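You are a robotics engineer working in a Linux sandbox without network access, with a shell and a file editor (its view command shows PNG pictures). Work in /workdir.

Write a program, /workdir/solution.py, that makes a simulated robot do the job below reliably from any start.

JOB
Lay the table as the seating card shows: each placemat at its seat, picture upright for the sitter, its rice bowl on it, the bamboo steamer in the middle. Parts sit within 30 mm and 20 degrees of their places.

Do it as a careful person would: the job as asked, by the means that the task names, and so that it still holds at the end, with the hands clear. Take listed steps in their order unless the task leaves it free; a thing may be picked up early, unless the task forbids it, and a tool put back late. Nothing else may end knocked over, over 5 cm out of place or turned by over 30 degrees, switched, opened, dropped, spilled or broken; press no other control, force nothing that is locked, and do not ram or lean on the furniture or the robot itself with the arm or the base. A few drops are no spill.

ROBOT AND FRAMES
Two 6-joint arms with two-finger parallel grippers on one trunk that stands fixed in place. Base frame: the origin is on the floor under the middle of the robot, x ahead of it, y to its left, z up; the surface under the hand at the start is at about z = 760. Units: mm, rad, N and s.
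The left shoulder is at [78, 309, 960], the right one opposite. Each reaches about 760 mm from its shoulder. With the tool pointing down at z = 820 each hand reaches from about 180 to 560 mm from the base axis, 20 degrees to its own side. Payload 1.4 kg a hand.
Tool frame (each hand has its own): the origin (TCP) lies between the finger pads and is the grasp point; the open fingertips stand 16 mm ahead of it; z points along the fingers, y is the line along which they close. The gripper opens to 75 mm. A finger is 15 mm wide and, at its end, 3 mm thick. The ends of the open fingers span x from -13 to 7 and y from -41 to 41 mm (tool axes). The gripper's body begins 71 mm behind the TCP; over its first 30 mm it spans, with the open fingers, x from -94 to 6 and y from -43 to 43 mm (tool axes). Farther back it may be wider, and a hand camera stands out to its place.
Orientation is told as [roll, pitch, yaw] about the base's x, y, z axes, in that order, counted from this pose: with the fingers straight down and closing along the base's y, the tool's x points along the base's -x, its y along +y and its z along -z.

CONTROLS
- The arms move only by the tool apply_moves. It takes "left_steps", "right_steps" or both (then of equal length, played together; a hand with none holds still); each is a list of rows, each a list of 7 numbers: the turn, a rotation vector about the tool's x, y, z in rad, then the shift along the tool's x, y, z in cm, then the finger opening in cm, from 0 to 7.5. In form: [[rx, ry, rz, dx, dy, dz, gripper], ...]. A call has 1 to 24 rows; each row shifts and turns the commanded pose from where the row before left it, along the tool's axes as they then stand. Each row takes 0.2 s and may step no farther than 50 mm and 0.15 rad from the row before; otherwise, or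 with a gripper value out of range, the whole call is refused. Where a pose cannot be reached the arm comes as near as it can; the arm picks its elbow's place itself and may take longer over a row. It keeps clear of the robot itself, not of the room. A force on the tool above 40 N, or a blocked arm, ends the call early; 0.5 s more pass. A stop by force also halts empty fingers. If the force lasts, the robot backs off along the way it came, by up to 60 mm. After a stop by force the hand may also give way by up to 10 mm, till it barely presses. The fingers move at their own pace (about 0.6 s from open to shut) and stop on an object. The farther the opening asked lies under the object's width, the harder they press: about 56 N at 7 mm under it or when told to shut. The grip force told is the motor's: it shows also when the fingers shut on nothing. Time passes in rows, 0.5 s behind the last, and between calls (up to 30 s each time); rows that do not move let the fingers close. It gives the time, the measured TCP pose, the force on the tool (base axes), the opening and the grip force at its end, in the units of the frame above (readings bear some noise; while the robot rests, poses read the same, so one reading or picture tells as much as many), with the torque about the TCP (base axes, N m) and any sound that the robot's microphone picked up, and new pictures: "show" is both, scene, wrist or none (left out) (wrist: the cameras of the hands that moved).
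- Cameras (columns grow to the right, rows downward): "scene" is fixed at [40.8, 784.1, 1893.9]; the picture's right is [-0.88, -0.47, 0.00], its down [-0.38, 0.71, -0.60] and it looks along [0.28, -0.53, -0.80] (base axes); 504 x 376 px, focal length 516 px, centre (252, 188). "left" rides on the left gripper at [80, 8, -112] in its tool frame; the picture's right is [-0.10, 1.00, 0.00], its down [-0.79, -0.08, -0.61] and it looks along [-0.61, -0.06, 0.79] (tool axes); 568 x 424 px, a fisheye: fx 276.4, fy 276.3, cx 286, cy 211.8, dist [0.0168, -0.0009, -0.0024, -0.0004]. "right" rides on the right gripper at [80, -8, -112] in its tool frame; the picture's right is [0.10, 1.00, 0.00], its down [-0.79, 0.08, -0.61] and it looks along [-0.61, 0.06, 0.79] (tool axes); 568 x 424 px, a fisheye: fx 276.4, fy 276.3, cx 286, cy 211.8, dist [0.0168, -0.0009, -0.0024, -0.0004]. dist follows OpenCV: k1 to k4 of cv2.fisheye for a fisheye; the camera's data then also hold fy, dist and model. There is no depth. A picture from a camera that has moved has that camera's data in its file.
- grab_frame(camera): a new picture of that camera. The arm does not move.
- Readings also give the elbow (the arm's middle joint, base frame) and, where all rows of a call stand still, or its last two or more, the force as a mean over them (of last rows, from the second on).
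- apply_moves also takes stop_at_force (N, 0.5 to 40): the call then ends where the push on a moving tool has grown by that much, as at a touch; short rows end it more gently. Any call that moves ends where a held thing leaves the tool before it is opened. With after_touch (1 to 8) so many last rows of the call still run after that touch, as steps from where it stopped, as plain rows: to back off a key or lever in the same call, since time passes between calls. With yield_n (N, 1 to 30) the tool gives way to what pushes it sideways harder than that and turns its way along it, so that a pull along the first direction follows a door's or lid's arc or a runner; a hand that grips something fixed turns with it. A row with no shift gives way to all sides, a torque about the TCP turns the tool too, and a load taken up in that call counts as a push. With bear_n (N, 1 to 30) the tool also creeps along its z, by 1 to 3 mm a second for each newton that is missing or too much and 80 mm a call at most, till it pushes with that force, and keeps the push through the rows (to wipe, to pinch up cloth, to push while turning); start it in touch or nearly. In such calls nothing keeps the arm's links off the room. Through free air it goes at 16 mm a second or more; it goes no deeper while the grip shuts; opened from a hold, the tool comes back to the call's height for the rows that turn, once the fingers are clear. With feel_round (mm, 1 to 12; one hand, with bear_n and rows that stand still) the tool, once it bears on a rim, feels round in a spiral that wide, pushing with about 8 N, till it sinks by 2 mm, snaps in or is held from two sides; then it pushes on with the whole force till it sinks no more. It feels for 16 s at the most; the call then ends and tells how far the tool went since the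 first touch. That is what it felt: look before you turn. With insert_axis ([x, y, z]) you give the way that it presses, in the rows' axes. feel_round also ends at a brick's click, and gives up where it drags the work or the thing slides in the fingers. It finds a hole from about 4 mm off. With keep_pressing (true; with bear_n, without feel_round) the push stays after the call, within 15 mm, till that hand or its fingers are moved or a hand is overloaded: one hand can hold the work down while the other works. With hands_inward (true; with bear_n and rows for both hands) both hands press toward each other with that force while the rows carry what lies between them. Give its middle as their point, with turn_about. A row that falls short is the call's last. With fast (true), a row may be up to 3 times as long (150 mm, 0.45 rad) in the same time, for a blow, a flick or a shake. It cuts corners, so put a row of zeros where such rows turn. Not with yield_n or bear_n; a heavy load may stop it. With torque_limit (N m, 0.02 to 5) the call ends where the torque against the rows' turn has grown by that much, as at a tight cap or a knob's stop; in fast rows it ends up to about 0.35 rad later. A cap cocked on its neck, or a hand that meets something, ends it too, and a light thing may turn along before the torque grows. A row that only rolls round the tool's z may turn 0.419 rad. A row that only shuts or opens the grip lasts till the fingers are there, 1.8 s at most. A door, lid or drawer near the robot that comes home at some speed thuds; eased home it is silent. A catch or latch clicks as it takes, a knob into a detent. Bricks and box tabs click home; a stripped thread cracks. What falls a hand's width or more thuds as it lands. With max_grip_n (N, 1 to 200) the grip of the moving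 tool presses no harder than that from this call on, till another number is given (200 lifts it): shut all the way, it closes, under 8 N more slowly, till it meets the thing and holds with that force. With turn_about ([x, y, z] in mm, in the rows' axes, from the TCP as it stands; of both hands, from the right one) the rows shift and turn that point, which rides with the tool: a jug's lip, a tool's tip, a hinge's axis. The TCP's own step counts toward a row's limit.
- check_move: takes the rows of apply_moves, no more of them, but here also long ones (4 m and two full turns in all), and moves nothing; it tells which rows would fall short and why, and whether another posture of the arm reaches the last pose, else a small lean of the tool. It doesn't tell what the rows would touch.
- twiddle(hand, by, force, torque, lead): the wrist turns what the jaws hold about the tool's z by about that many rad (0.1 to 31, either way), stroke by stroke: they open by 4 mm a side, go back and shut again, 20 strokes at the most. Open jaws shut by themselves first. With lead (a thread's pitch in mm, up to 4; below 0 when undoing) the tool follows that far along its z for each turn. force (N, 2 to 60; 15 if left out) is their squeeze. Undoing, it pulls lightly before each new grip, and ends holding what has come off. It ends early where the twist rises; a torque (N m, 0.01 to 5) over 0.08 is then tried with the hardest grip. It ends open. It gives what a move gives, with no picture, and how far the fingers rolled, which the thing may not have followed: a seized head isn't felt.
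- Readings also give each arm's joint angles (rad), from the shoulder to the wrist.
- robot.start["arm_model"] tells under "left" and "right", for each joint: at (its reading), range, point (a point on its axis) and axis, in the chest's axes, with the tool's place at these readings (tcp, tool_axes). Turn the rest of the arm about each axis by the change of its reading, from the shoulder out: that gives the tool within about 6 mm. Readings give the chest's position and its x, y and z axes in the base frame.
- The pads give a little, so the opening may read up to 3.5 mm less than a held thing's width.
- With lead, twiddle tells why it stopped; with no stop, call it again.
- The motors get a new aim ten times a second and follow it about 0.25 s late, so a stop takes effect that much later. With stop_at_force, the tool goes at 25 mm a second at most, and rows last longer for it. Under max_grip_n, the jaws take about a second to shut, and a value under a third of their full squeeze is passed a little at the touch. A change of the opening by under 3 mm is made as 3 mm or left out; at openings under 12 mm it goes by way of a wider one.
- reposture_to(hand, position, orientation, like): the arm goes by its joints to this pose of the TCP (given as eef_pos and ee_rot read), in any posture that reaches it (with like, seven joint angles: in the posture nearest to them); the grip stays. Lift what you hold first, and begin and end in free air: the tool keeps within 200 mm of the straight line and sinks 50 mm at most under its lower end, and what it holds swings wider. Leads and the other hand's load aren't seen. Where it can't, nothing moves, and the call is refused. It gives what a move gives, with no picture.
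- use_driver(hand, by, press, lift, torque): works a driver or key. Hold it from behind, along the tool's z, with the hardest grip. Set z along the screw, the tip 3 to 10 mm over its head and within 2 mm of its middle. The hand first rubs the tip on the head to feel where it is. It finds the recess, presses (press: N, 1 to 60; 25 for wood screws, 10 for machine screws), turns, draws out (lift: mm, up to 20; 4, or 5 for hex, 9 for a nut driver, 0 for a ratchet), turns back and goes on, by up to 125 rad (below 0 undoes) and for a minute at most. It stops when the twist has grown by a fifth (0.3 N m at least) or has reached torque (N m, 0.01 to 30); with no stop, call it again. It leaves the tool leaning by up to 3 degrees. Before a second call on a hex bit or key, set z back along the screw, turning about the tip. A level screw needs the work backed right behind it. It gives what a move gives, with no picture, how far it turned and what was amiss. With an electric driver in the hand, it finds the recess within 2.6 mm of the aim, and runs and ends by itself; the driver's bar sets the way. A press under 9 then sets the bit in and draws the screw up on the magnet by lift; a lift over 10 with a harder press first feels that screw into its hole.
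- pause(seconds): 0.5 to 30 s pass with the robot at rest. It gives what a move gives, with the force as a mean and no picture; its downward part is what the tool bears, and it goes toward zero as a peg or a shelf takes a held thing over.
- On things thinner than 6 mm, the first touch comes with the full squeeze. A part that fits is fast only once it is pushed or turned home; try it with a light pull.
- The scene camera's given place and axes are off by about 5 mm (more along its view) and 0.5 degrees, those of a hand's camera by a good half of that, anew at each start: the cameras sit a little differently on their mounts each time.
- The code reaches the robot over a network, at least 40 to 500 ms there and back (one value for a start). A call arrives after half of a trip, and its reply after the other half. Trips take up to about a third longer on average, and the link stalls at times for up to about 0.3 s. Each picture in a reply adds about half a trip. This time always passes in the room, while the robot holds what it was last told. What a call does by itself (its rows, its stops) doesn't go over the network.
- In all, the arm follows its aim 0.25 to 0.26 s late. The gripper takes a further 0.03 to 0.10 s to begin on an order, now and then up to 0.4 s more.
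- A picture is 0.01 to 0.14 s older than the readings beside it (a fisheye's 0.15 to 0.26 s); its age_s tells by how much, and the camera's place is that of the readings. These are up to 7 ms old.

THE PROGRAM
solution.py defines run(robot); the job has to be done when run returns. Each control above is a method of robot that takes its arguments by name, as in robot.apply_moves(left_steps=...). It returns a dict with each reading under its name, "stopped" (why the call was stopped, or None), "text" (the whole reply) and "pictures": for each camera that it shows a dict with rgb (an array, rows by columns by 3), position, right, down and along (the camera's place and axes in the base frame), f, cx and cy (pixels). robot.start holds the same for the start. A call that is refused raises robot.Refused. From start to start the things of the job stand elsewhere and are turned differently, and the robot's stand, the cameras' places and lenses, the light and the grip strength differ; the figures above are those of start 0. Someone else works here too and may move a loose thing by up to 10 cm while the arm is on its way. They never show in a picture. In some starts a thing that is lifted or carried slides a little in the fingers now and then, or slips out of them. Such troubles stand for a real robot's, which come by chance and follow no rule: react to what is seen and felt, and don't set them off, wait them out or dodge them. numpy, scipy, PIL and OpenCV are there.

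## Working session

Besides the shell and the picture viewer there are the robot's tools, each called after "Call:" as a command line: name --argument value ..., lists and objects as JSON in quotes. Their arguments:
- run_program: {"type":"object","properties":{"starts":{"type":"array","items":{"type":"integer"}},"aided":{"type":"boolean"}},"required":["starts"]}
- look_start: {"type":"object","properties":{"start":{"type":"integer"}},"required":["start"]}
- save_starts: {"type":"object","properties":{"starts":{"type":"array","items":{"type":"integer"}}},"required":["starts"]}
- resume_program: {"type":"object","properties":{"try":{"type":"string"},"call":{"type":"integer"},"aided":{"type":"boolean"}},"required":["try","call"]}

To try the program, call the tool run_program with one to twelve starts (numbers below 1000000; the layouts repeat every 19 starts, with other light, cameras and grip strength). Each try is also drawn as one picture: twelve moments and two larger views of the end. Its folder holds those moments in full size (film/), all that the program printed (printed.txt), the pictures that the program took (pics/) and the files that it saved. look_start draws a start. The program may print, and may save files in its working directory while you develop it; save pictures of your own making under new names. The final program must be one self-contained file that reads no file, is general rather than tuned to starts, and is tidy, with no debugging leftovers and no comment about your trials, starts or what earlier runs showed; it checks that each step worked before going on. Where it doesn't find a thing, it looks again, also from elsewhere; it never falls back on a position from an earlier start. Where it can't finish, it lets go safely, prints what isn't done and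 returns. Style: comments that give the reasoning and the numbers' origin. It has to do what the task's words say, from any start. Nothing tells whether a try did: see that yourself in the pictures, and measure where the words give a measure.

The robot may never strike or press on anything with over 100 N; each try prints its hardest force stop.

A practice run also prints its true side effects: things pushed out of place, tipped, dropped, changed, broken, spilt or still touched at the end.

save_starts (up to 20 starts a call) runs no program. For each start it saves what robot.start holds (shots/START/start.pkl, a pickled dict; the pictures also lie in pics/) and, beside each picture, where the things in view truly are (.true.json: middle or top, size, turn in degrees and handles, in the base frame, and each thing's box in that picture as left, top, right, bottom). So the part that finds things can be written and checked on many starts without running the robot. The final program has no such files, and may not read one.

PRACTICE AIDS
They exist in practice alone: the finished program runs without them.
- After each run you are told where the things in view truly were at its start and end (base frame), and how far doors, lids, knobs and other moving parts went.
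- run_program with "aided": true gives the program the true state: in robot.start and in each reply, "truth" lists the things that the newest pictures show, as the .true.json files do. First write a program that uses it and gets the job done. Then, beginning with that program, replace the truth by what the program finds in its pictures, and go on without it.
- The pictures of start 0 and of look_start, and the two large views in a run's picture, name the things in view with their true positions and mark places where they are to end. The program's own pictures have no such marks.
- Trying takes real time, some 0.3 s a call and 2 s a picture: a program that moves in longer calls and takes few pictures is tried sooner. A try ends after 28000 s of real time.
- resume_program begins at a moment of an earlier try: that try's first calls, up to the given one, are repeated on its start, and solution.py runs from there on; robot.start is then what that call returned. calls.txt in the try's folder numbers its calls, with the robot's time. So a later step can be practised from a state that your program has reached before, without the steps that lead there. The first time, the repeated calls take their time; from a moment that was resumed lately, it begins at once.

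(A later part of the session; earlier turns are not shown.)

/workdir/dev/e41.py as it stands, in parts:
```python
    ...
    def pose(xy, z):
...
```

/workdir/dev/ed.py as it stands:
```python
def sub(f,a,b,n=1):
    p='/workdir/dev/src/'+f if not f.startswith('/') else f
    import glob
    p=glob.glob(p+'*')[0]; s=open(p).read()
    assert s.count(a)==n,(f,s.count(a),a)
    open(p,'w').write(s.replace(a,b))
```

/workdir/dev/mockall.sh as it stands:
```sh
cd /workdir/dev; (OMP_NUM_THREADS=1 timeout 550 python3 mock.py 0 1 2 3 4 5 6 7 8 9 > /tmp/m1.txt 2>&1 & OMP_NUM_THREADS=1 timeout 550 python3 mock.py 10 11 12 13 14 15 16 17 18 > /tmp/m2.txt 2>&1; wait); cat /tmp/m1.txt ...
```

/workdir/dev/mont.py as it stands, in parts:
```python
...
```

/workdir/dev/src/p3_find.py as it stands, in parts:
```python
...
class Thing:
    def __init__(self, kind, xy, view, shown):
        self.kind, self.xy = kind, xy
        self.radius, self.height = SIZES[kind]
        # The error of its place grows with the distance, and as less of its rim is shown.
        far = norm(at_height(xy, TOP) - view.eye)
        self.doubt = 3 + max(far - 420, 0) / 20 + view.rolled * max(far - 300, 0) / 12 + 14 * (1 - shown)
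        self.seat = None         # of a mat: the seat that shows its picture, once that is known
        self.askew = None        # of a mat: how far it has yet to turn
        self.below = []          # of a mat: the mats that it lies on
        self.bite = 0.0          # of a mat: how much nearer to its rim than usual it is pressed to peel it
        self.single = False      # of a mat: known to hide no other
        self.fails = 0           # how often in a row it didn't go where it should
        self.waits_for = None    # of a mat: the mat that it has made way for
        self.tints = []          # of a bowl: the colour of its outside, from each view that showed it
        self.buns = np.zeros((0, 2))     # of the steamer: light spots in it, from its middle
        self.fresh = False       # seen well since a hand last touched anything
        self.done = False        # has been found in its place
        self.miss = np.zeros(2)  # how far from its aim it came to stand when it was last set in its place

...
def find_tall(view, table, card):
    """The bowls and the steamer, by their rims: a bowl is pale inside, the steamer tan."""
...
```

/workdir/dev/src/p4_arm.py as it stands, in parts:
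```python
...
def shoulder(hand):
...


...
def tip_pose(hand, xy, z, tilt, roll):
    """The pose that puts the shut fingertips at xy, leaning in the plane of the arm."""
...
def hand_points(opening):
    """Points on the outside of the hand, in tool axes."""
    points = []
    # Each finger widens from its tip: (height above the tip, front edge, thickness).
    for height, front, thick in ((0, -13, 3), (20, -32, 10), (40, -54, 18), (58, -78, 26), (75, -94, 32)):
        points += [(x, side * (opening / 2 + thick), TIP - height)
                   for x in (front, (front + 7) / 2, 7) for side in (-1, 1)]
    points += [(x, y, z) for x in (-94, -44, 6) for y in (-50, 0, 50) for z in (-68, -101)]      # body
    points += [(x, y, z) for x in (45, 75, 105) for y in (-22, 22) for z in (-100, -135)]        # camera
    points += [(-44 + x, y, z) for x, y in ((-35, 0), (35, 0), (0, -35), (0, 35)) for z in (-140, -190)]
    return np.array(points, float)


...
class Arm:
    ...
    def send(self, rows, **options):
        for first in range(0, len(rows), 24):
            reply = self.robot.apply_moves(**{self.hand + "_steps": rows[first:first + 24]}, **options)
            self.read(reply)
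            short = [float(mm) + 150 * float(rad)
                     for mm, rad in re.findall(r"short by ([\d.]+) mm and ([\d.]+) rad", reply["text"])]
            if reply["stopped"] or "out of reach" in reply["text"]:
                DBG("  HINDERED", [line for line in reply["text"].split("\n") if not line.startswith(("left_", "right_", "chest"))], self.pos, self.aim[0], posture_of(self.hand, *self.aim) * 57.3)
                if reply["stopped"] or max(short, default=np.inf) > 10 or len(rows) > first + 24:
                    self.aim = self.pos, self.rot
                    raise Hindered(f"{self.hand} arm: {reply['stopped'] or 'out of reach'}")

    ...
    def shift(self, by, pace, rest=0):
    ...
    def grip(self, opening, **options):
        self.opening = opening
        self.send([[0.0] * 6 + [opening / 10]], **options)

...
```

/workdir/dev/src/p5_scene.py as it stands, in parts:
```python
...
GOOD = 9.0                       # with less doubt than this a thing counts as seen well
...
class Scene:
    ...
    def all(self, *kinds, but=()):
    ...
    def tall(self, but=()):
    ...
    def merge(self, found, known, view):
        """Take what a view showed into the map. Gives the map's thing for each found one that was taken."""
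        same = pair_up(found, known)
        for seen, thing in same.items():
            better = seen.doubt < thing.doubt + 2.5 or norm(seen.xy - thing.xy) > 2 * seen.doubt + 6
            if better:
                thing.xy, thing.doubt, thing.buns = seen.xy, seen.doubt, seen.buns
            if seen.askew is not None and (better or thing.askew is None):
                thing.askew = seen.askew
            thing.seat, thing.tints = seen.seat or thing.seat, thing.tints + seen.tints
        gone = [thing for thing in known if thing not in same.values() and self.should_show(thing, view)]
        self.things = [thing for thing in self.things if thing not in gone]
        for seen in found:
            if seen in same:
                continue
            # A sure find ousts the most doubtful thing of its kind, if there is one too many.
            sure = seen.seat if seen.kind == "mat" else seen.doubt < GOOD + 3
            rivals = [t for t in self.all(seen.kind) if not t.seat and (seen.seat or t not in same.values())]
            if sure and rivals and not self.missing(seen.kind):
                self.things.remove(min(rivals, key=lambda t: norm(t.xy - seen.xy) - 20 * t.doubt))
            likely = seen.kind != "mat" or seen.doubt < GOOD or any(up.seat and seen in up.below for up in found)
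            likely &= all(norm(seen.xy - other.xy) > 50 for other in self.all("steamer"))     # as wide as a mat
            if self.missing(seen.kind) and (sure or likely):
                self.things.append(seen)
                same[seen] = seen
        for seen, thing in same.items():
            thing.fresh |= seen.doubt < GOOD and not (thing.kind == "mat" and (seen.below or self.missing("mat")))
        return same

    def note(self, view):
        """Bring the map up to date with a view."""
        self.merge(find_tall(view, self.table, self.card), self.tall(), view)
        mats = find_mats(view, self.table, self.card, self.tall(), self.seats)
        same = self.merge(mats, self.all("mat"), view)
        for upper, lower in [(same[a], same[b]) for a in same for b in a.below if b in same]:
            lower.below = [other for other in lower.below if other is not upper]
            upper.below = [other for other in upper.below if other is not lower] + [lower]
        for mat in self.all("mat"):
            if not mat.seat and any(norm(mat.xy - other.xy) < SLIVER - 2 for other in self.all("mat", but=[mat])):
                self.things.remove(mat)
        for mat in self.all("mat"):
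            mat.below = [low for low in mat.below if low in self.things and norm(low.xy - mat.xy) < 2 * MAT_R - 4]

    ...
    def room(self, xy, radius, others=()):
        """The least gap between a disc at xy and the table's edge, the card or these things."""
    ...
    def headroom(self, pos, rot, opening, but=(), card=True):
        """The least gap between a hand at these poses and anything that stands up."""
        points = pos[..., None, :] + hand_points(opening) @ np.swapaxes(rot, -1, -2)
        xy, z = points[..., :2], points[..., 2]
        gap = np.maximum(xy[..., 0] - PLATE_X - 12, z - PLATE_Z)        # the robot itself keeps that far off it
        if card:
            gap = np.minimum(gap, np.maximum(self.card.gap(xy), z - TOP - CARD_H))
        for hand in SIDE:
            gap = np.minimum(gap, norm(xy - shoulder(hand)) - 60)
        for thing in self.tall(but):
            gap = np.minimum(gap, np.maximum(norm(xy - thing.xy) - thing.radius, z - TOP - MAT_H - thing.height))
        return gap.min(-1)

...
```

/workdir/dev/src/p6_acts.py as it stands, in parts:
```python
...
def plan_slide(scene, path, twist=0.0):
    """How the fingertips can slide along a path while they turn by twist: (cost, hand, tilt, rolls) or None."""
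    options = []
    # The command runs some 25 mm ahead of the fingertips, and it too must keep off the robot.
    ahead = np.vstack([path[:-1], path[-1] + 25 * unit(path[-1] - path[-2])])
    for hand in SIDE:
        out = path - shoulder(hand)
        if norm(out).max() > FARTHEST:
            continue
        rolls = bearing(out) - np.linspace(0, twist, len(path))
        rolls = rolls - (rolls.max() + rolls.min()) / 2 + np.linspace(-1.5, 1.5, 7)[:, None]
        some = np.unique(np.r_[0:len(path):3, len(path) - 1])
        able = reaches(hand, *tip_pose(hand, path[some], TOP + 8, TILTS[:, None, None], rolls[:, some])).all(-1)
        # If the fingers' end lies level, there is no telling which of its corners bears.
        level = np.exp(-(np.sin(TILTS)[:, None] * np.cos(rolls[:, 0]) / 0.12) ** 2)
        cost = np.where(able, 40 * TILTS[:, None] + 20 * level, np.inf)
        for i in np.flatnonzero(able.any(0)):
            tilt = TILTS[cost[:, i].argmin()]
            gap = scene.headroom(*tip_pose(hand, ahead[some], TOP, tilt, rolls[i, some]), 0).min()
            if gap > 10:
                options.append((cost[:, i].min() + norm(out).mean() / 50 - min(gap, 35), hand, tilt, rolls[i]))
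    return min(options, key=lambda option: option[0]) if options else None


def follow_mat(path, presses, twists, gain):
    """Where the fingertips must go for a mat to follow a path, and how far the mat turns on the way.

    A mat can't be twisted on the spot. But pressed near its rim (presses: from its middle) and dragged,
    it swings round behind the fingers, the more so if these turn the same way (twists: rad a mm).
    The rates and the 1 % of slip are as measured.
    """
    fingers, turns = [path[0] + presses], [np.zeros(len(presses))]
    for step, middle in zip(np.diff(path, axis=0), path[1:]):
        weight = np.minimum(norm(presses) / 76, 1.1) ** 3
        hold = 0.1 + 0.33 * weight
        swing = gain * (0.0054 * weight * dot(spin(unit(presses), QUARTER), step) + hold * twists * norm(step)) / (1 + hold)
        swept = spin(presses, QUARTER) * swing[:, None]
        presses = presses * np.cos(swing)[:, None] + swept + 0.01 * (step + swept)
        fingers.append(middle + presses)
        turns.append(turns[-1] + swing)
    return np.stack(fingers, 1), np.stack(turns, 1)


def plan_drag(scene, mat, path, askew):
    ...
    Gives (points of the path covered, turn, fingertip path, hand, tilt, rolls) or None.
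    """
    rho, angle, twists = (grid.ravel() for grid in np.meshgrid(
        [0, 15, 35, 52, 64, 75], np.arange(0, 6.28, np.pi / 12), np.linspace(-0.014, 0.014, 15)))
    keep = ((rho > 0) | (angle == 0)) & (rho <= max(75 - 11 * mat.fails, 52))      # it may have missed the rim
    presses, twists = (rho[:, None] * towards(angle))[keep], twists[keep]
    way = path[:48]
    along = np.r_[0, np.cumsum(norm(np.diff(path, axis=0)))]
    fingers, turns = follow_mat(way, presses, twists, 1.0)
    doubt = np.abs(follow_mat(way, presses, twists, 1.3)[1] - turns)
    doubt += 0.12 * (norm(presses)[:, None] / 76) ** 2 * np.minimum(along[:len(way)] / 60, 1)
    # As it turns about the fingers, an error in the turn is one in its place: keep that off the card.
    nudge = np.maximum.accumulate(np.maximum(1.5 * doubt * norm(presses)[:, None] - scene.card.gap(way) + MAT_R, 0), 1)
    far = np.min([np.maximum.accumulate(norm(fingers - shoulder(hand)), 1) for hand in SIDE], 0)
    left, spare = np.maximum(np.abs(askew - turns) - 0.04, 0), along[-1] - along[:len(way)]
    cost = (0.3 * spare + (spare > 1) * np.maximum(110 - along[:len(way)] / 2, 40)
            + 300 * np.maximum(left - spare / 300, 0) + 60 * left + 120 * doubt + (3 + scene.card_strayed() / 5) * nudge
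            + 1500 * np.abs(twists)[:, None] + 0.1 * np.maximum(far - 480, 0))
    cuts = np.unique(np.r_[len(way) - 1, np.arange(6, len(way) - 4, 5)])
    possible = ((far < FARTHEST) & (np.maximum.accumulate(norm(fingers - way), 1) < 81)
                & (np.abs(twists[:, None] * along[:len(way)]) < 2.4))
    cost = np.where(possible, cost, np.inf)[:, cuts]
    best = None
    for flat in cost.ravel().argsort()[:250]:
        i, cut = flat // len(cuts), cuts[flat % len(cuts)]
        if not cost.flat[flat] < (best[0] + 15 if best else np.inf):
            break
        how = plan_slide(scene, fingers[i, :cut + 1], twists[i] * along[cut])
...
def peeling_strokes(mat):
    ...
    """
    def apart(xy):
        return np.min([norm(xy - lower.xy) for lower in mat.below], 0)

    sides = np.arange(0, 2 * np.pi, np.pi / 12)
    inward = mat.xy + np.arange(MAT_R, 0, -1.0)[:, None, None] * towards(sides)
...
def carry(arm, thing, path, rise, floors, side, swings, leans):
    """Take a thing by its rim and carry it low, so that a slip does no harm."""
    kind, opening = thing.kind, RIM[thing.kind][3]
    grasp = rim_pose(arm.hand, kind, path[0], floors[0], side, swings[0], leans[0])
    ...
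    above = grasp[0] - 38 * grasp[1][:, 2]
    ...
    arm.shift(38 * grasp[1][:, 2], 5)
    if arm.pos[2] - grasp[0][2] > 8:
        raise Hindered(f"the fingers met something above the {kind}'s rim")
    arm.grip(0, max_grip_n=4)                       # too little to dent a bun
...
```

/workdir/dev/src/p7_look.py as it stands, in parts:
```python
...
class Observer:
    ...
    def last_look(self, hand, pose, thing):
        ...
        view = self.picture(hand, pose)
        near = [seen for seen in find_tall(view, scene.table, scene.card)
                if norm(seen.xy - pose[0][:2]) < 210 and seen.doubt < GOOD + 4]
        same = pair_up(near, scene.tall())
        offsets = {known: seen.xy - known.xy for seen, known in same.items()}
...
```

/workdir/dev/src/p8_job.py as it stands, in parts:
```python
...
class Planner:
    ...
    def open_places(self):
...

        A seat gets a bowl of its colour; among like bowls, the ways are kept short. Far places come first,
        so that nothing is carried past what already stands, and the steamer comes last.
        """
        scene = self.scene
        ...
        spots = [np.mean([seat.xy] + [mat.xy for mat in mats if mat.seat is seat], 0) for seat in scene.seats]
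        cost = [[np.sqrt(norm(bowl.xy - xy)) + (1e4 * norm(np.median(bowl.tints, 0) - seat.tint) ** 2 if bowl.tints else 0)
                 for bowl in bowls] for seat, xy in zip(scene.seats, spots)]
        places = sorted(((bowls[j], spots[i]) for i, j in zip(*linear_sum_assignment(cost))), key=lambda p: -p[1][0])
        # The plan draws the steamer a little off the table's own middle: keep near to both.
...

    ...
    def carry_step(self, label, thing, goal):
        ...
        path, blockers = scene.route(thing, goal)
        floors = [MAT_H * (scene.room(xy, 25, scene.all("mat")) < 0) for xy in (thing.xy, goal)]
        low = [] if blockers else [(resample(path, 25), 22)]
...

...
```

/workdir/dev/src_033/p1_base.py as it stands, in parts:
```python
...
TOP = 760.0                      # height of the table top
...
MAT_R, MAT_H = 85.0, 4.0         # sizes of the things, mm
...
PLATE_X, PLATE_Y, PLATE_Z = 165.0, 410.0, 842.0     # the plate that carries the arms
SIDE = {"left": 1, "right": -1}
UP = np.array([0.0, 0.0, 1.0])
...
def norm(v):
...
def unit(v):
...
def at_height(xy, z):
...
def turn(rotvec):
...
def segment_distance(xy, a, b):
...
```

View /workdir/dev/a.png

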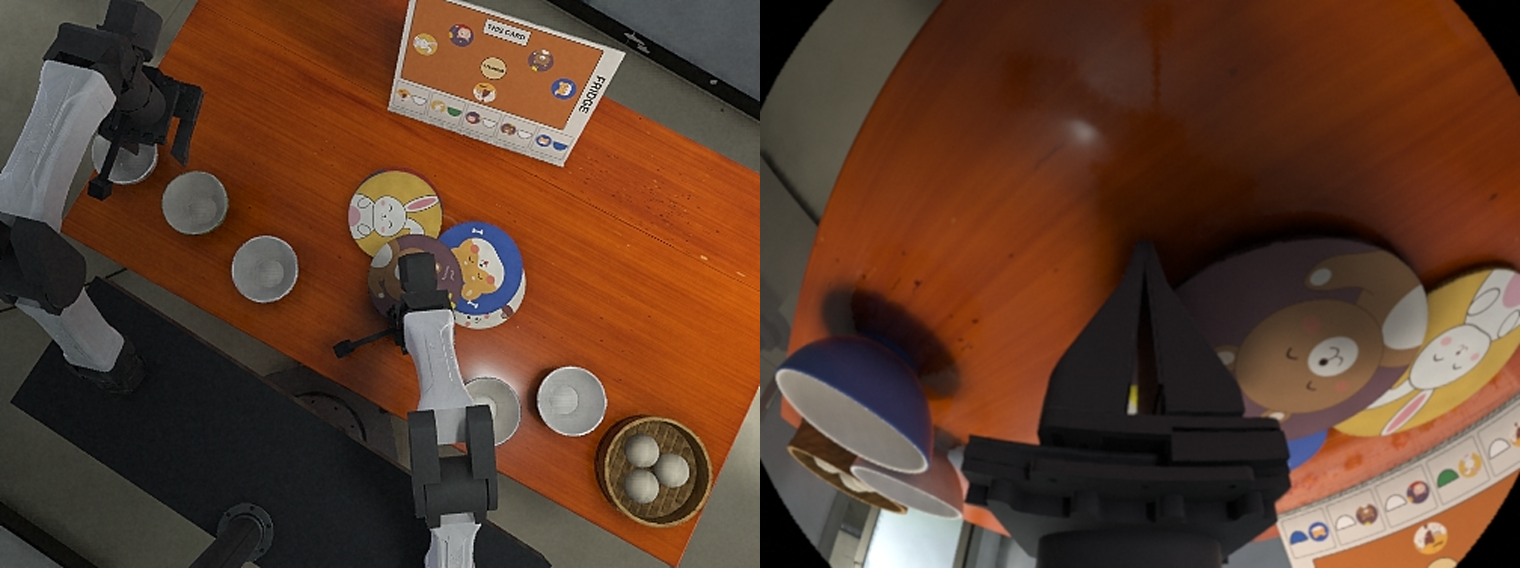

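```bash
cd /workdir; python3 dev/t55.py 2>/dev/null; cd dev; python3 t55.py 034_start21 034_start32 034_start34 034_start36 | cut -c1-140
```

```text
start21   9 peel a mat o r brown  rho 60 tilt 0.05 far 417 L 184 along-146 across  11 turn    0->  -11 map[1. 6.] end[145. -10.]
start21  10 peel a mat o r brown  rho 60 tilt 0.00 far 405 L 147 along-102 across  10 turn    0->  -15 map[-1.  2.] end[103.  -7.]
start21  12 peel a mat o r brown  rho 66 tilt 0.00 far 418 L 154 along -89 across  12 turn    0->   -1 map[-3.  3.] end[ 81. -47.]
start21  13 peel a mat o l brown  rho 60 tilt 0.05 far 429 L 100 along   9 across   1 turn    0->   -5 map[-3.  2.] end[-6. -2.]
start21  16 peel a mat o l rabbit rho 60 tilt 0.20 far 468 L 128 along  -4 across  -7 turn    0->   -5 map[0. 5.] end[ 7. -9.]
start21  17 drag a mat t l rabbit rho 52 tilt 0.20 far 500 L 130 along  -2 across  -1 turn  -13->   -9 map[-3. -4.] end[4. 2.]
start21  18 drag a mat t l pink   rho 15 tilt 0.50 far 635 L 213 along -18 across -11 turn    2->   -7 map[ 0. -4.] end[ -9. -15.]
start21  19 drag a mat t l pink   rho 64 tilt 0.40 far 636 L  16 along  -4 across  -4 turn    4->    0 map[-3. -3.] end[ 2. -3.]
start21  20 turn a mat   l pink   rho 75 tilt 0.55 far 607 L  49 along   2 across -13 turn    9->   14 map[-4. -2.] end[14. 11.]
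start21  21 drag a mat t l pink   rho 35 tilt 0.50 far 634 L  47 along   2 across   3 turn    0->    4 map[-3. -3.] end[7. 2.]
start21  22 peel a mat o r dog    rho 77 tilt 0.60 far 585 L 138 along -99 across  63 turn    0->  -63 map[-5. -1.] end[-42. 108.]
start21  23 peel a mat o r dog    rho 60 tilt 0.55 far 584 L 184 along  -9 across  37 turn    0->  -44 map[-4.  0.] end[36. 20.]
start21  24 drag a mat t r dog    rho 75 tilt 0.35 far 564 L 308 along-107 across -45 turn   53->   67 map[-5. -1.] end[ -6. 116.]
start21  25 drag a mat t r dog    rho 64 tilt 0.30 far 564 L 118 along -16 across -10 turn  -12->  -23 map[-7.  1.] end[-5. 14.]
start21  26 drag a mat a r cat    rho 75 tilt 0.30 far 439 L  45 along   4 across  -0 turn  -20->  -10 map[-5.  1.] end[ 2. -4.]
start21  27 drag a mat t l brown  rho 52 tilt 0.20 far 593 L 266 along  17 across  18 turn  -25->  -18 map[-4.  3.] end[17. 18.]
start21  28 drag a mat t r brown  rho 75 tilt 0.55 far 609 L 207 along-173 across  17 turn  -33->  -19 map[-2.  5.] end[-29. 166.]
start21  29 drag a mat t r brown  rho 64 tilt 0.65 far 610 L 248 along -17 across  17 turn  -29->  -42 map[-4.  1.] end[17. 19.]
start21  30 drag a mat t r brown  rho 64 tilt 0.55 far 664 L  85 along -10 across   5 turn   -7->   -5 map[-6.  0.] end[ 5. 11.]
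start21  31 drag a mat t r dog    rho 75 tilt 0.20 far 564 L  19 along  -5 across   2 turn    7->    5 map[-6.  1.] end[5. 4.]
start21  32 drag a mat t r cat    rho 75 tilt 0.00 far 376 L 188 along -14 across  11 turn  -60->  -55 map[-7.  3.] end[ 11. -21.]
start21  33 drag a mat t l cat    rho 52 tilt 0.20 far 421 L  18 along  -8 across  -1 turn   -1->   -1 map[-6.  4.] end[  9. -11.]
start32   3 peel a mat o r brown  rho 60 tilt 0.00 far 372 L 137 along   7 across -16 turn    0->   -4 map[ 2. -9.] end[-6. 26.]
start32   5 peel a mat o l rabbit rho 69 tilt 0.20 far 435 L 154 along  10 across -21 turn    0->  -10 map[0. 8.] end[19.  5.]
start32   6 drag a mat t l rabbit rho 52 tilt 0.20 far 438 L 217 along  -1 across  -8 turn  -21->  -28 map[2. 2.] end[ 6. -2.]
start32   7 drag a mat t l pink   rho 35 tilt 0.30 far 591 L 224 along   9 across   6 turn   -5->    1 map[1. 0.] end[-2. 11.]
start32   8 peel a mat o r dog    rho 75 tilt 0.55 far 579 L 175 along   9 across  -8 turn    0->   63 map[ 2. -7.] end[ 7. 15.]
start32   9 drag a mat a r cat    rho 75 tilt 0.20 far 529 L  65 along  13 across   8 turn  -28->  -18 map[ 1. -8.] end[10. 19.]
start32  10 drag a mat a r brown  rho 75 tilt 0.20 far 324 L  73 along  -5 across  -4 turn  -32->  -34 map[ -1. -11.] end[ 6. 15.]
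start32  15 drag a mat t r dog    rho 75 tilt 0.30 far 348 L 284 along-196 across -51 turn  -53->  -53 map[-2. -9.] end[ 65. 201.]
start32  16 drag a mat t r dog    rho 64 tilt 0.35 far 476 L 407 along  -3 across   0 turn  -62->  -71 map[-3. -2.] end[3. 5.]
start32  17 drag a mat a r dog    rho 15 tilt 0.20 far 503 L  64 along  -1 across   4 turn    0->    0 map[-4. -2.] end[8. 4.]
start32  18 drag a mat a r dog    rho 35 tilt 0.20 far 516 L  32 along  -1 across   4 turn    1->    0 map[-4. -2.] end[8. 3.]
start32  19 drag a mat t r brown  rho 52 tilt 0.35 far 506 L 435 along   8 across  -9 turn  -44->  -46 map[ -1. -16.] end[0. 4.]
start32  20 drag a mat t r dog    rho 64 tilt 0.20 far 539 L  49 along   5 across   3 turn    7->    2 map[-6. -2.] end[ 9. -3.]
start32  21 drag a mat t r brown  rho 52 tilt 0.30 far 615 L 109 along   1 across  14 turn  -19->  -17 map[ 0. -2.] end[ 1. 16.]
start32  22 drag a mat t r cat    rho 52 tilt 0.10 far 309 L 314 along -30 across -26 turn  -43->  -40 map[-2. -6.] end[37. 24.]
start32  23 drag a mat t r cat    rho 75 tilt 0.20 far 309 L  46 along   8 across   0 turn   -9->   -2 map[-1.  4.] end[-5. -9.]
start32  24 drag a mat t l cat    rho 75 tilt 0.00 far 434 L  22 along   2 across  -8 turn   -9->   -2 map[  0. -12.] end[ 8. 12.]
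start32  26 drag a mat t r cat    rho 75 tilt 0.20 far 309 L  13 along  -1 across   3 turn   -3->   -1 map[-5.  1.] end[ 8. -1.]
start32  27 drag a mat t r cat    rho 15 tilt 0.20 far 309 L  16 along   0 across   0 turn    0->    0 map[ -1. -13.] end[ 1. 13.]
start34   6 peel a mat o r brown  rho 60 tilt 0.05 far 398 L 154 along  11 across   5 turn    0->   10 map[-2.  2.] end[-10.  -5.]
start34  10 peel a mat o r dog    rho 77 tilt 0.40 far 545 L 129 along   9 across  15 turn    0->  -59 map[-3. -1.] end[20.  5.]
start34  11 peel a mat o r dog    rho 60 tilt 0.25 far 524 L  91 along   3 across  12 turn    0->   -1 map[-3.  1.] end[13. -8.]
start34  12 drag a mat t r dog    rho 52 tilt 0.20 far 568 L 229 along   4 across  -3 turn   15->    7 map[-3. -1.] end[ 0. -3.]
start34  13 peel a mat o l rabbit rho 73 tilt 0.20 far 429 L 163 along  -1 across -12 turn    0->  -15 map[-7.  1.] end[19.  0.]
start34  14 drag a mat t l pink   rho 35 tilt 0.45 far 637 L 230 along -27 across  -8 turn    7->   14 map[-3. -2.] end[ -9. -24.]
start34  15 drag a mat t l pink   rho 64 tilt 0.40 far 637 L  29 along  -2 across  -1 turn   -4->   -1 map[-2. -3.] end[2. 1.]
start34  16 drag a mat t l rabbit rho 15 tilt 0.20 far 501 L 206 along  -6 across   1 turn   -0->    1 map[-1.  0.] end[-1. -6.]
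start34  17 drag a mat a r cat    rho 75 tilt 0.00 far 400 L  69 along -17 across  15 turn  -32->  -49 map[-2. -4.] end[25.  2.]
start34  18 drag a mat a r cat    rho  0 tilt 0.20 far 390 L  32 along  -3 across   0 turn   -0->    0 map[-3.  0.] end[6. 0.]
start34  19 drag a mat t r brown  rho 52 tilt 0.55 far 570 L 283 along -18 across  21 turn  -45->  -43 map[-2.  2.] end[-9. 23.]
start34  20 drag a mat t r brown  rho 52 tilt 0.65 far 565 L 237 along -14 across   3 turn  -38->  -31 map[-2. -3.] end[ 2. 17.]
start34  21 drag a mat t r brown  rho 75 tilt 0.50 far 645 L  91 along  -1 across  -2 turn  -24->  -25 map[-3. -2.] end[1. 1.]
start34  22 drag a mat t r brown  rho 35 tilt 0.60 far 665 L  47 along   3 across  -1 turn   -6->   -5 map[-2. -2.] end[4. 4.]
start34  24 drag a mat t r cat    rho 15 tilt 0.20 far 376 L 170 along  20 across   5 turn   -6->  -14 map[-3.  0.] end[-13.  13.]
start34  26 drag a mat t r cat    rho 75 tilt 0.20 far 376 L  22 along  -5 across   2 turn    6->    3 map[-4.  1.] end[1. 4.]
start36   4 peel a mat o r brown  rho 66 tilt 0.20 far 358 L 155 along  -4 across -12 turn    0->   -8 map[1. 0.] end[ 2. 12.]
start36   8 peel a mat o l rabbit rho 69 tilt 0.20 far 488 L 154 along  -4 across -26 turn    0->   -4 map[  0. -10.] end[26. 10.]
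start36   9 drag a mat t l rabbit rho 75 tilt 0.20 far 445 L 197 along   2 across -17 turn  -35->  -19 map[ 4. -3.] end[10. 13.]
start36  10 drag a mat t l pink   rho 35 tilt 0.30 far 598 L 182 along   8 across   2 turn   -7->  -15 map[3. 0.] end[0. 8.]
start36  11 drag a mat t l rabbit rho 75 tilt 0.20 far 445 L  18 along  -1 across   1 turn   -8->   -7 map[ 4. -1.] end[-3.  1.]
start36  12 peel a mat o l dog    rho 74 tilt 0.65 far 576 L 174 along  -5 across  15 turn    0->   15 map[ -5. -11.] end[-11.   9.]
start36  13 drag a mat a r cat    rho 75 tilt 0.20 far 407 L 111 along -65 across  29 turn  -53->  -51 map[ 3. -8.] end[61. 39.]
start36  15 drag a mat a r brown  rho 75 tilt 0.20 far 359 L  71 along  30 across  -3 turn  -32->  -17 map[0. 6.] end[-23.  14.]
start36  16 drag a mat a r cat    rho 75 tilt 0.35 far 558 L  37 along   6 across   4 turn  -17->  -15 map[-2.  5.] end[7. 0.]
start36  17 drag a mat t r dog    rho 64 tilt 0.50 far 445 L 360 along -15 across -23 turn  -30->  -18 map[2. 1.] end[-22.  17.]
start36  18 drag a mat a r dog    rho 15 tilt 0.20 far 514 L 190 along  -8 across   5 turn    0->    0 map[1. 1.] end[1. 8.]
start36  19 drag a mat a r dog    rho 15 tilt 0.20 far 518 L  40 along  -4 across   2 turn    0->   -1 map[1. 0.] end[2. 3.]
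start36  20 drag a mat t r brown  rho 75 tilt 0.20 far 455 L 401 along -17 across   5 turn  -81->  -86 map[-7.  8.] end[0. 8.]
start36  21 turn a mat   r dog    rho 75 tilt 0.50 far 577 L  78 along  -5 across   6 turn  -34->  -29 map[0. 1.] end[4. 6.]
start36  22 drag a mat t r brown  rho 35 tilt 0.55 far 623 L 169 along  -2 across  -8 turn   -5->  -14 map[1. 1.] end[-4. -9.]
start36  23 turn a mat   r dog    rho 75 tilt 0.00 far 513 L  81 along   0 across  34 turn  -25->  -48 map[0. 1.] end[-30. -17.]
start36  24 drag a mat t r cat    rho 35 tilt 0.30 far 313 L 335 along  -1 across  -0 turn   -8->   -3 map[ 2. -1.] end[-1.  1.]
start36  25 drag a mat t r dog    rho 75 tilt 0.20 far 544 L  61 along   2 across  -6 turn   20->   18 map[1. 1.] end[-5. -6.]
```

```bash
cd /workdir/dev; cat > e_51.py <<'EOF'
from ed import sub
sub('p4','for z in (-100, -135)]        # camera','for z in (-88, -135)]         # camera')
sub('p5','''        gap = np.maximum(xy[..., 0] - PLATE_X - 12, z - PLATE_Z)        # the robot itself keeps that far off it
''','''        gap = np.maximum(xy[..., 0] - PLATE_X, z - PLATE_Z) - 12        # the robot itself keeps that far off it
''')
sub('p6','''    # The command runs some 25 mm ahead of the fingertips, and it too must keep off the robot.
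    ahead = np.vstack([path[:-1], path[-1] + 25 * unit(path[-1] - path[-2])])
    for hand in SIDE:
''','''    some = np.unique(np.r_[0:len(path):3, len(path) - 1])
    # The soft arm runs ahead of the fingertips, and the hand tips forward, which lowers its camera.
    course = at_height(unit(np.gradient(path, axis=0)), 0.0)[some]
    tipping = turn(0.2 * np.cross(UP, course))
    for hand in SIDE:
''')
sub('p6','''        some = np.unique(np.r_[0:len(path):3, len(path) - 1])
        able =''','''        able =''')
sub('p6','''            gap = scene.headroom(*tip_pose(hand, ahead[some], TOP, tilt, rolls[i, some]), 0).min()
''','''            pos, rot = tip_pose(hand, path[some], TOP, tilt, rolls[i, some])
            gap = min(scene.headroom(pos, rot, 0).min(), scene.headroom(pos + 20 * course, tipping @ rot, 0).min())
''')
sub('p6','def follow_mat(path, presses, twists, gain):','def follow_mat(path, presses, twists, gain, slip):')
sub('p6','The rates and the 1 % of slip are as measured.','The rates are as measured, to be taken times gain; the fingers slip ahead by a share of their way.')
sub('p6','0.01 * (step + swept)','slip * (step + swept)')
sub('p6','''    fingers, turns = follow_mat(way, presses, twists, 1.0)
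    doubt = np.abs(follow_mat(way, presses, twists, 1.3)[1] - turns)
''','''    fingers, turns = follow_mat(way, presses, twists, 1.0, 0.025)
    worst_fingers, worst_turns = follow_mat(way, presses, twists, 1.3, 0.07)
    doubt = np.abs(worst_turns - turns)
''')
sub('p6','np.maximum.accumulate(norm(fingers - way), 1) < 81)','np.maximum.accumulate(norm(worst_fingers - way), 1) < 82)')
sub('p6','''    def apart(xy):
        return np.min([norm(xy - lower.xy) for lower in mat.below], 0)
''','''    def apart(xy):
        # Between two lower mats it is borne as if there were a third.
        return np.min([segment_distance(xy, one.xy, other.xy) for one, other in product(mat.below, repeat=2)], 0)
''')
sub('p4','''float(mm) + 150 * float(rad)''','''float(mm) + 100 * float(rad)''')
sub('p4','''        self.opening = opening
        first, last =''','''        self.aim, self.opening = (self.pos, self.rot), opening
        first, last =''')
sub('p6','''    if arm.pos[2] - grasp[0][2] > 8:
''','''    if arm.pos[2] - grasp[0][2] > 4 and norm(path[0] - shoulder(arm.hand)) > 450:
        arm.shift(np.clip(grasp[0] - arm.pos, -15, 15), 4)       # far out, the joints' friction holds it up
    if arm.pos[2] - grasp[0][2] > 8:
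''')
sub('p5','''            better = seen.doubt < thing.doubt + 2.5 or norm(seen.xy - thing.xy) > 2 * seen.doubt + 6
            if better:
                thing.xy, thing.doubt, thing.buns = seen.xy, seen.doubt, seen.buns
''','''            off = thing.xy - seen.xy
            better = seen.doubt < thing.doubt + 2.5 or norm(off) > 2 * seen.doubt + 6
            if better:
                # Each view has an error of its own: unless the thing has moved, its old place counts too.
                share = (norm(off) < 18) / (1 + (thing.doubt / seen.doubt) ** 2)
                thing.xy, thing.doubt, thing.buns = seen.xy + share * off, seen.doubt, seen.buns
''')
sub('p5','''    def note(self, view):
        """Bring the map up to date with a view."""
        self.merge(find_tall(view, self.table, self.card), self.tall(), view)
''','''    def floor_at(self, xy):
        """How high above the table a bowl or the steamer would stand at xy."""
        return MAT_H * any(norm(xy - mat.xy) < MAT_R + 25 for mat in self.all("mat"))

    def tall_in(self, view):
        found = find_tall(view, self.table, self.card)
        for seen in found:
            # On a mat it is nearer to the camera than was reckoned.
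            seen.xy += (view.eye[:2] - seen.xy) * self.floor_at(seen.xy) / (view.eye[2] - TOP - seen.height)
        return found

    def note(self, view):
        """Bring the map up to date with a view."""
        self.merge(self.tall_in(view), self.tall(), view)
''')
sub('p7','''        near = [seen for seen in find_tall(view, scene.table, scene.card)
                if norm(seen.xy - pose[0][:2]) < 210 and seen.doubt < GOOD + 4]
''','''        near = [seen for seen in scene.tall_in(view) if norm(seen.xy - pose[0][:2]) < 210 and seen.doubt < GOOD + 4]
''')
sub('p8','''[MAT_H * (scene.room(xy, 25, scene.all("mat")) < 0) for xy in (thing.xy, goal)]''','''[scene.floor_at(xy) for xy in (thing.xy, goal)]''')
sub('p3','''        self.kind, self.xy = kind, xy
''','''        self.kind, self.xy = kind, xy
        self.found_at = xy.copy()
''')
sub('p8','''        A seat gets a bowl of its colour; among like bowls, the ways are kept short. Far places come first,
        so that nothing is carried past what already stands, and the steamer comes last.
''','''        A seat gets a bowl of its colour; among like bowls, the one that was found nearest. Far places come first,
        so that nothing is carried past what already stands, and the steamer comes last.
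''')
sub('p8','''        cost = [[np.sqrt(norm(bowl.xy - xy)) + (1e4 * norm(np.median(bowl.tints, 0) - seat.tint) ** 2 if bowl.tints else 0)
                 for bowl in bowls] for seat, xy in zip(scene.seats, spots)]
''','''        cost = [[np.sqrt(norm(bowl.found_at - seat.xy))
                 + (1e4 * norm(np.median(bowl.tints, 0) - seat.tint) ** 2 if bowl.tints else 0)
                 for bowl in bowls] for seat in scene.seats]
''')
EOF
python3 e_51.py; time sh mockall.sh; cat mock.py
```

```text
0 4 kkkM ['1 mat not found', 'no mat lies rightly at the seat at [320. -18.]', 'no mat lies rightly at the seat at [527. 491.]', 'no mat lies rightly at the seat at [ 581. -502.]', 'no mat lies rightly at the seat at [692. 280.]', 'no mat lies rightly at the seat at [ 722. -274.]', 'no bowl stands at [ 722. -274.]', 'no bowl stands at [692. 280.]', 'no bowl stands at [ 581. -502.]', 'no bowl stands at [527. 491.]', 'no bowl stands at [320. -18.]', 'no steamer stands at [546.  -6.]'] cardgap [65, 8] 0s
1 5 kkkKK ['1 mat not found', 'no mat lies rightly at the seat at [326. -26.]', 'no mat lies rightly at the seat at [528. 485.]', 'no mat lies rightly at the seat at [ 592. -507.]', 'no mat lies rightly at the seat at [695. 275.]', 'no mat lies rightly at the seat at [ 730. -278.]', 'no bowl stands at [ 730. -278.]', 'no bowl stands at [695. 275.]', 'no bowl stands at [ 592. -507.]', 'no bowl stands at [528. 485.]', 'no bowl stands at [326. -26.]', 'no steamer stands at [552. -12.]'] cardgap [-17, 126] 1s
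2 4 kkkM ['1 mat not found', 'no mat lies rightly at the seat at [321. -25.]', 'no mat lies rightly at the seat at [523. 486.]', 'no mat lies rightly at the seat at [ 587. -506.]', 'no mat lies rightly at the seat at [690. 276.]', 'no mat lies rightly at the seat at [ 725. -277.]', 'no bowl stands at [ 725. -277.]', 'no bowl stands at [690. 276.]', 'no bowl stands at [ 587. -506.]', 'no bowl stands at [523. 486.]', 'no bowl stands at [321. -25.]', 'no steamer stands at [547. -10.]'] cardgap [-3, 60] 1s
3 28 kkkKKppMppdppddSddddddcccccc ok cardgap [120, -6] 6s
4 25 kkkKKMMMpTdMpdddpddcccccc ok cardgap [-23, 133] 3s
5 26 kkkKKppMpdmddMpdddddcccccc ok cardgap [54, -12] 6s
6 27 kkkppppdmddMppdddddddcccccc ok cardgap [28, 28] 5s
7 3 Hkk ['1 mat not found', 'no mat lies rightly at the seat at [271.  24.]', 'no mat lies rightly at the seat at [477. 533.]', 'no mat lies rightly at the seat at [ 533. -459.]', 'no mat lies rightly at the seat at [642. 322.]', 'no mat lies rightly at the seat at [ 673. -231.]', 'no bowl stands at [ 673. -231.]', 'no bowl stands at [642. 322.]', 'no bowl stands at [ 533. -459.]', 'no bowl stands at [477. 533.]', 'no bowl stands at [271.  24.]', 'no steamer stands at [497.  36.]'] cardgap [28, 28] 0s
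8 27 kkkKKppppdmTdMppdpddTcccccc ok cardgap [80, -6] 6s
9 30 kkkppMMppdTdppddTdSSddddcccccc ok cardgap [28, 28] 9s
10 29 kkkppSMppppdSdSdddddTddcccccc ok cardgap [52, -1] 11s
11 29 kkkppppdmddMppSdSdddkddcccccc ok cardgap [28, 28] 8s
12 80 kkkKKppppdmddMkkkkkkkkkkkkkkkkkkkkkkkkkkkkkkkkkkkkkkkkkkkkkkkkkkkkkkkkkkkkkkkkkk ['no mat lies rightly at the seat at [477. 432.]', 'no mat lies rightly at the seat at [643. 222.]', 'no mat lies rightly at the seat at [ 677. -331.]', 'no bowl stands at [ 677. -331.]', 'no bowl stands at [643. 222.]', 'no bowl stands at [ 541. -565.]', 'no bowl stands at [477. 432.]', 'no bowl stands at [273. -76.]', 'no steamer stands at [500. -64.]'] cardgap [-11, 54] 8s
13 26 kkkppMppddpppSddddddCccccc ok cardgap [28, 28] 5s
14 24 kkkppMpdmddMpdddddcccccc ok cardgap [28, 28] 4s
15 37 kkkKKppppdmddMppSddSSdSSddddTddcccccc ok cardgap [56, -11] 8s
16 7 kkkKKMk ['1 mat not found', 'no mat lies rightly at the seat at [268. -23.]', 'no mat lies rightly at the seat at [468. 489.]', 'no mat lies rightly at the seat at [ 534. -503.]', 'no mat lies rightly at the seat at [636. 279.]', 'no mat lies rightly at the seat at [ 672. -274.]', 'no bowl stands at [ 672. -274.]', 'no bowl stands at [636. 279.]', 'no bowl stands at [ 534. -503.]', 'no bowl stands at [468. 489.]', 'no bowl stands at [268. -23.]', 'no steamer stands at [493.  -8.]'] cardgap [124, -8] 0s
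17 28 kkkppMMMpdppTddSddddddcccccc ok cardgap [28, 28] 3s
18 27 HkkKppppdmddMppddddddcccccc ok cardgap [96, 0] 5s
import sys
exec(open('/workdir/dev/ds.py').read())
from mont import load
from tr import truth
import time
TABLES=pickle.load(open('tables.pkl','rb'))
PLAN = {"cat": (0, 245, -87, "white"), "rabbit": (-497, 11, -177, "green"), "dog": (497, 11, 3, "blue"), "pink": (-277, -142, 93, "white"), "brown": (277, -142, 93, "white")}
TINT=dict(white=np.array([.34,.33,.33]),green=np.array([.26,.45,.28]),blue=np.array([.2,.3,.5]))
CARDS={0:dict(centre=[824,-24],yaw=-85),3:dict(centre=[769,-125],yaw=-89)}
if os.path.exists('cards.pkl'): CARDS=pickle.load(open('cards.pkl','rb'))
else:
  for s_,f in SURV.items():
    for e in pickle.load(open(f,'rb')):
        for t in e['truth'] or []:
            if 'card' in t['name']: CARDS[s_]=t
  pickle.dump(CARDS,open('cards.pkl','wb'))
def make(s):
    table=Table(TABLES[s]); seats=[]
    for n,(u,v,y,c) in PLAN.items():
        x=Seat(table.to_base(np.array([-v,-u],float)),n); x.heading=np.radians(y+87)+table.yaw; x.tint=TINT[c]; seats.append(x)
    T=truth(s); c=next((t for t in T if 'card' in t['name']),CARDS.get(s,dict(centre=list(table.to_base(np.array([240.,0]))),yaw=-87)))
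    sc=Scene(table,Card(c['centre'][:2],np.radians(c['yaw']+90)),seats,table.to_base(np.array([-27.,0])))
    for t in T:
        xy=np.array(t['centre'][:2],float); kind=t['name'].split()[-1].replace('placemat','mat')
        if kind not in SIZES: continue
        th=Thing(kind,xy,NS(eye=at_height(xy,1000.),rolled=False),1); sc.things.append(th); th.z=t['centre'][2]
        if kind=='mat': th.seat=next(x for x in seats if x.picture==t['name'].split()[0]); th.askew=wrap(th.seat.heading-np.radians(t['yaw']+90))
    bowls=sorted(sc.all('bowl'),key=lambda b:-b.xy[1])
    for b in bowls: b.tints=[TINT['white']]
    max(bowls[:3],key=lambda b:b.xy[1]-b.xy[0]).tints=[TINT['green']]; bowls[3].tints=[TINT['blue']]
    return Planner(sc)
def relate(sc):
    if not hasattr(sc,'true'): sc.true=sc.all('mat')
    for m in sc.true:
        m.cover=next((o for o in sc.true if o.z>m.z and norm(o.xy-m.xy)<17),None)
        if m.cover and m in sc.things: sc.things.remove(m)
        if not m.cover and m not in sc.things: sc.things.append(m)
    for m in sc.all('mat'): m.below=[o for o in sc.all('mat') if o.z<m.z and norm(o.xy-m.xy)<166]
    for m in sc.all('mat'):
        if not m.below and not any(o.cover is m for o in sc.true): m.z=762
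def draw(sc,label):
    im=np.full((200,330,3),230,np.uint8); P=lambda xy:(int(165-xy[1]/4),int(240-xy[0]/4))
    cv2.polylines(im,[np.array([P(sc.table.to_base(np.array(c)*sc.table.size/2)) for c in ((1,1),(1,-1),(-1,-1),(-1,1))])],True,(0,0,200))
    cv2.line(im,P(sc.card.foot+170*sc.card.left),P(sc.card.foot-170*sc.card.left),(0,0,0),2)
    for s in sc.seats: cv2.circle(im,P(s.xy),21,(170,170,170))
    for t in sorted(sc.things,key=lambda t:t.z):
        cv2.circle(im,P(t.xy),int(t.radius/4),dict(mat=(200,200,120),bowl=(255,255,255),steamer=(80,160,200))[t.kind],-1); cv2.circle(im,P(t.xy),int(t.radius/4),(0,0,0))
        if t.kind=='mat': cv2.putText(im,t.seat.picture[:2],P(t.xy),0,.4,(0,0,0))
    cv2.putText(im,label,(2,12),0,.38,(0,0,0)); return im
def sim(s,verbose=False,seed=0):
    rng=np.random.default_rng(seed); pl=make(s); sc=pl.scene; log=[]; ims=[]; t0=time.time()
    cap={}; G=globals()
    G['drag']=lambda arm,path,tilt,roll,level,depth: cap.update(k='drag')
    G['carry']=lambda *a: cap.update(k='carry',rise=a[3])
    G['skim']=lambda arm,mat,path,tilt,roll: cap.update(k='skim',d=unit(path[-1]-path[4]))
    G['push_card']=lambda *a: cap.update(k='card')
    for n in range(80):
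        relate(sc); step=pl.choose()
        if not step: break
        ims.append(draw(sc,f"{n} {step.label[:30]} {step.hand[0]}"))
        step.act(None,np.zeros(2)); t=step.thing
        log.append({'drag':'d','carry':'C' if cap.get('rise',0)>50 else 'c','card':'K','skim':'M'}[cap['k']] if 'peel' not in step.label else 'p')
        if 'aside' in step.label: log[-1]='S'
        if 'turn a' in step.label: log[-1]='T'
        if 'park' in step.label: log[-1]={'c':'k','C':'H'}[log[-1]]
        if verbose: print(n,step.label,step.hand,t and (t.seat.picture if t.seat else t.kind),t and t.xy,t and step.end,t and t.seat and round(np.degrees(t.askew)),getattr(step,'info',''))
        if cap['k']=='drag':
            tu=step.turned; d=(step.end-t.xy)*(1+.04*rng.normal())+rng.normal(0,3+12*abs(tu),2)
            if 'peel' in step.label: d*=rng.uniform(.5,1.05); tu=rng.normal(0,.3)
            else:
                for o in t.below+[o for o in sc.true if o.cover is t]: o.xy=o.xy+d
            if 'peel' in step.label: t.single=True
            t.xy=t.xy+d; t.askew=wrap(t.askew-rng.normal(0,.0003*norm(d))-tu*(1+.2*rng.normal()))
        elif cap['k']=='skim':
            t.single=t.z<764
            if not t.single: t.xy=t.xy+cap['d']*rng.uniform(25,60)
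            else: log[-1]='m'
        elif cap['k']=='carry': t.xy=step.end+rng.normal(0,4,2)
        else: sc.card=step.end; pl.card_pushes-=1
        if t: t.done=False; t.waits_for=step.makes_way_for
    ims.append(draw(sc,'end'))
    print(s,len(log),''.join(log),pl.not_done() or 'ok','cardgap',[round(float(sc.card.gap(x.xy)-85)) for x in sc.seats[3:]],'%.0fs'%(time.time()-t0),flush=True)
    if verbose:
        ims=ims[:30]
        while len(ims)%5: ims.append(ims[0]*0)
        cv2.imwrite('a.png',np.vstack([np.hstack(ims[i:i+5]) for i in range(0,len(ims),5)]))
if __name__=='__main__':
    if sys.argv[1]=='v': sim(int(sys.argv[2]),True,int(sys.argv[3]) if len(sys.argv)>3 else 0)
    else:
        for s in sys.argv[1:]: sim(int(s))
real	0m52.678s
user	1m18.890s
sys	0m0.353s
```

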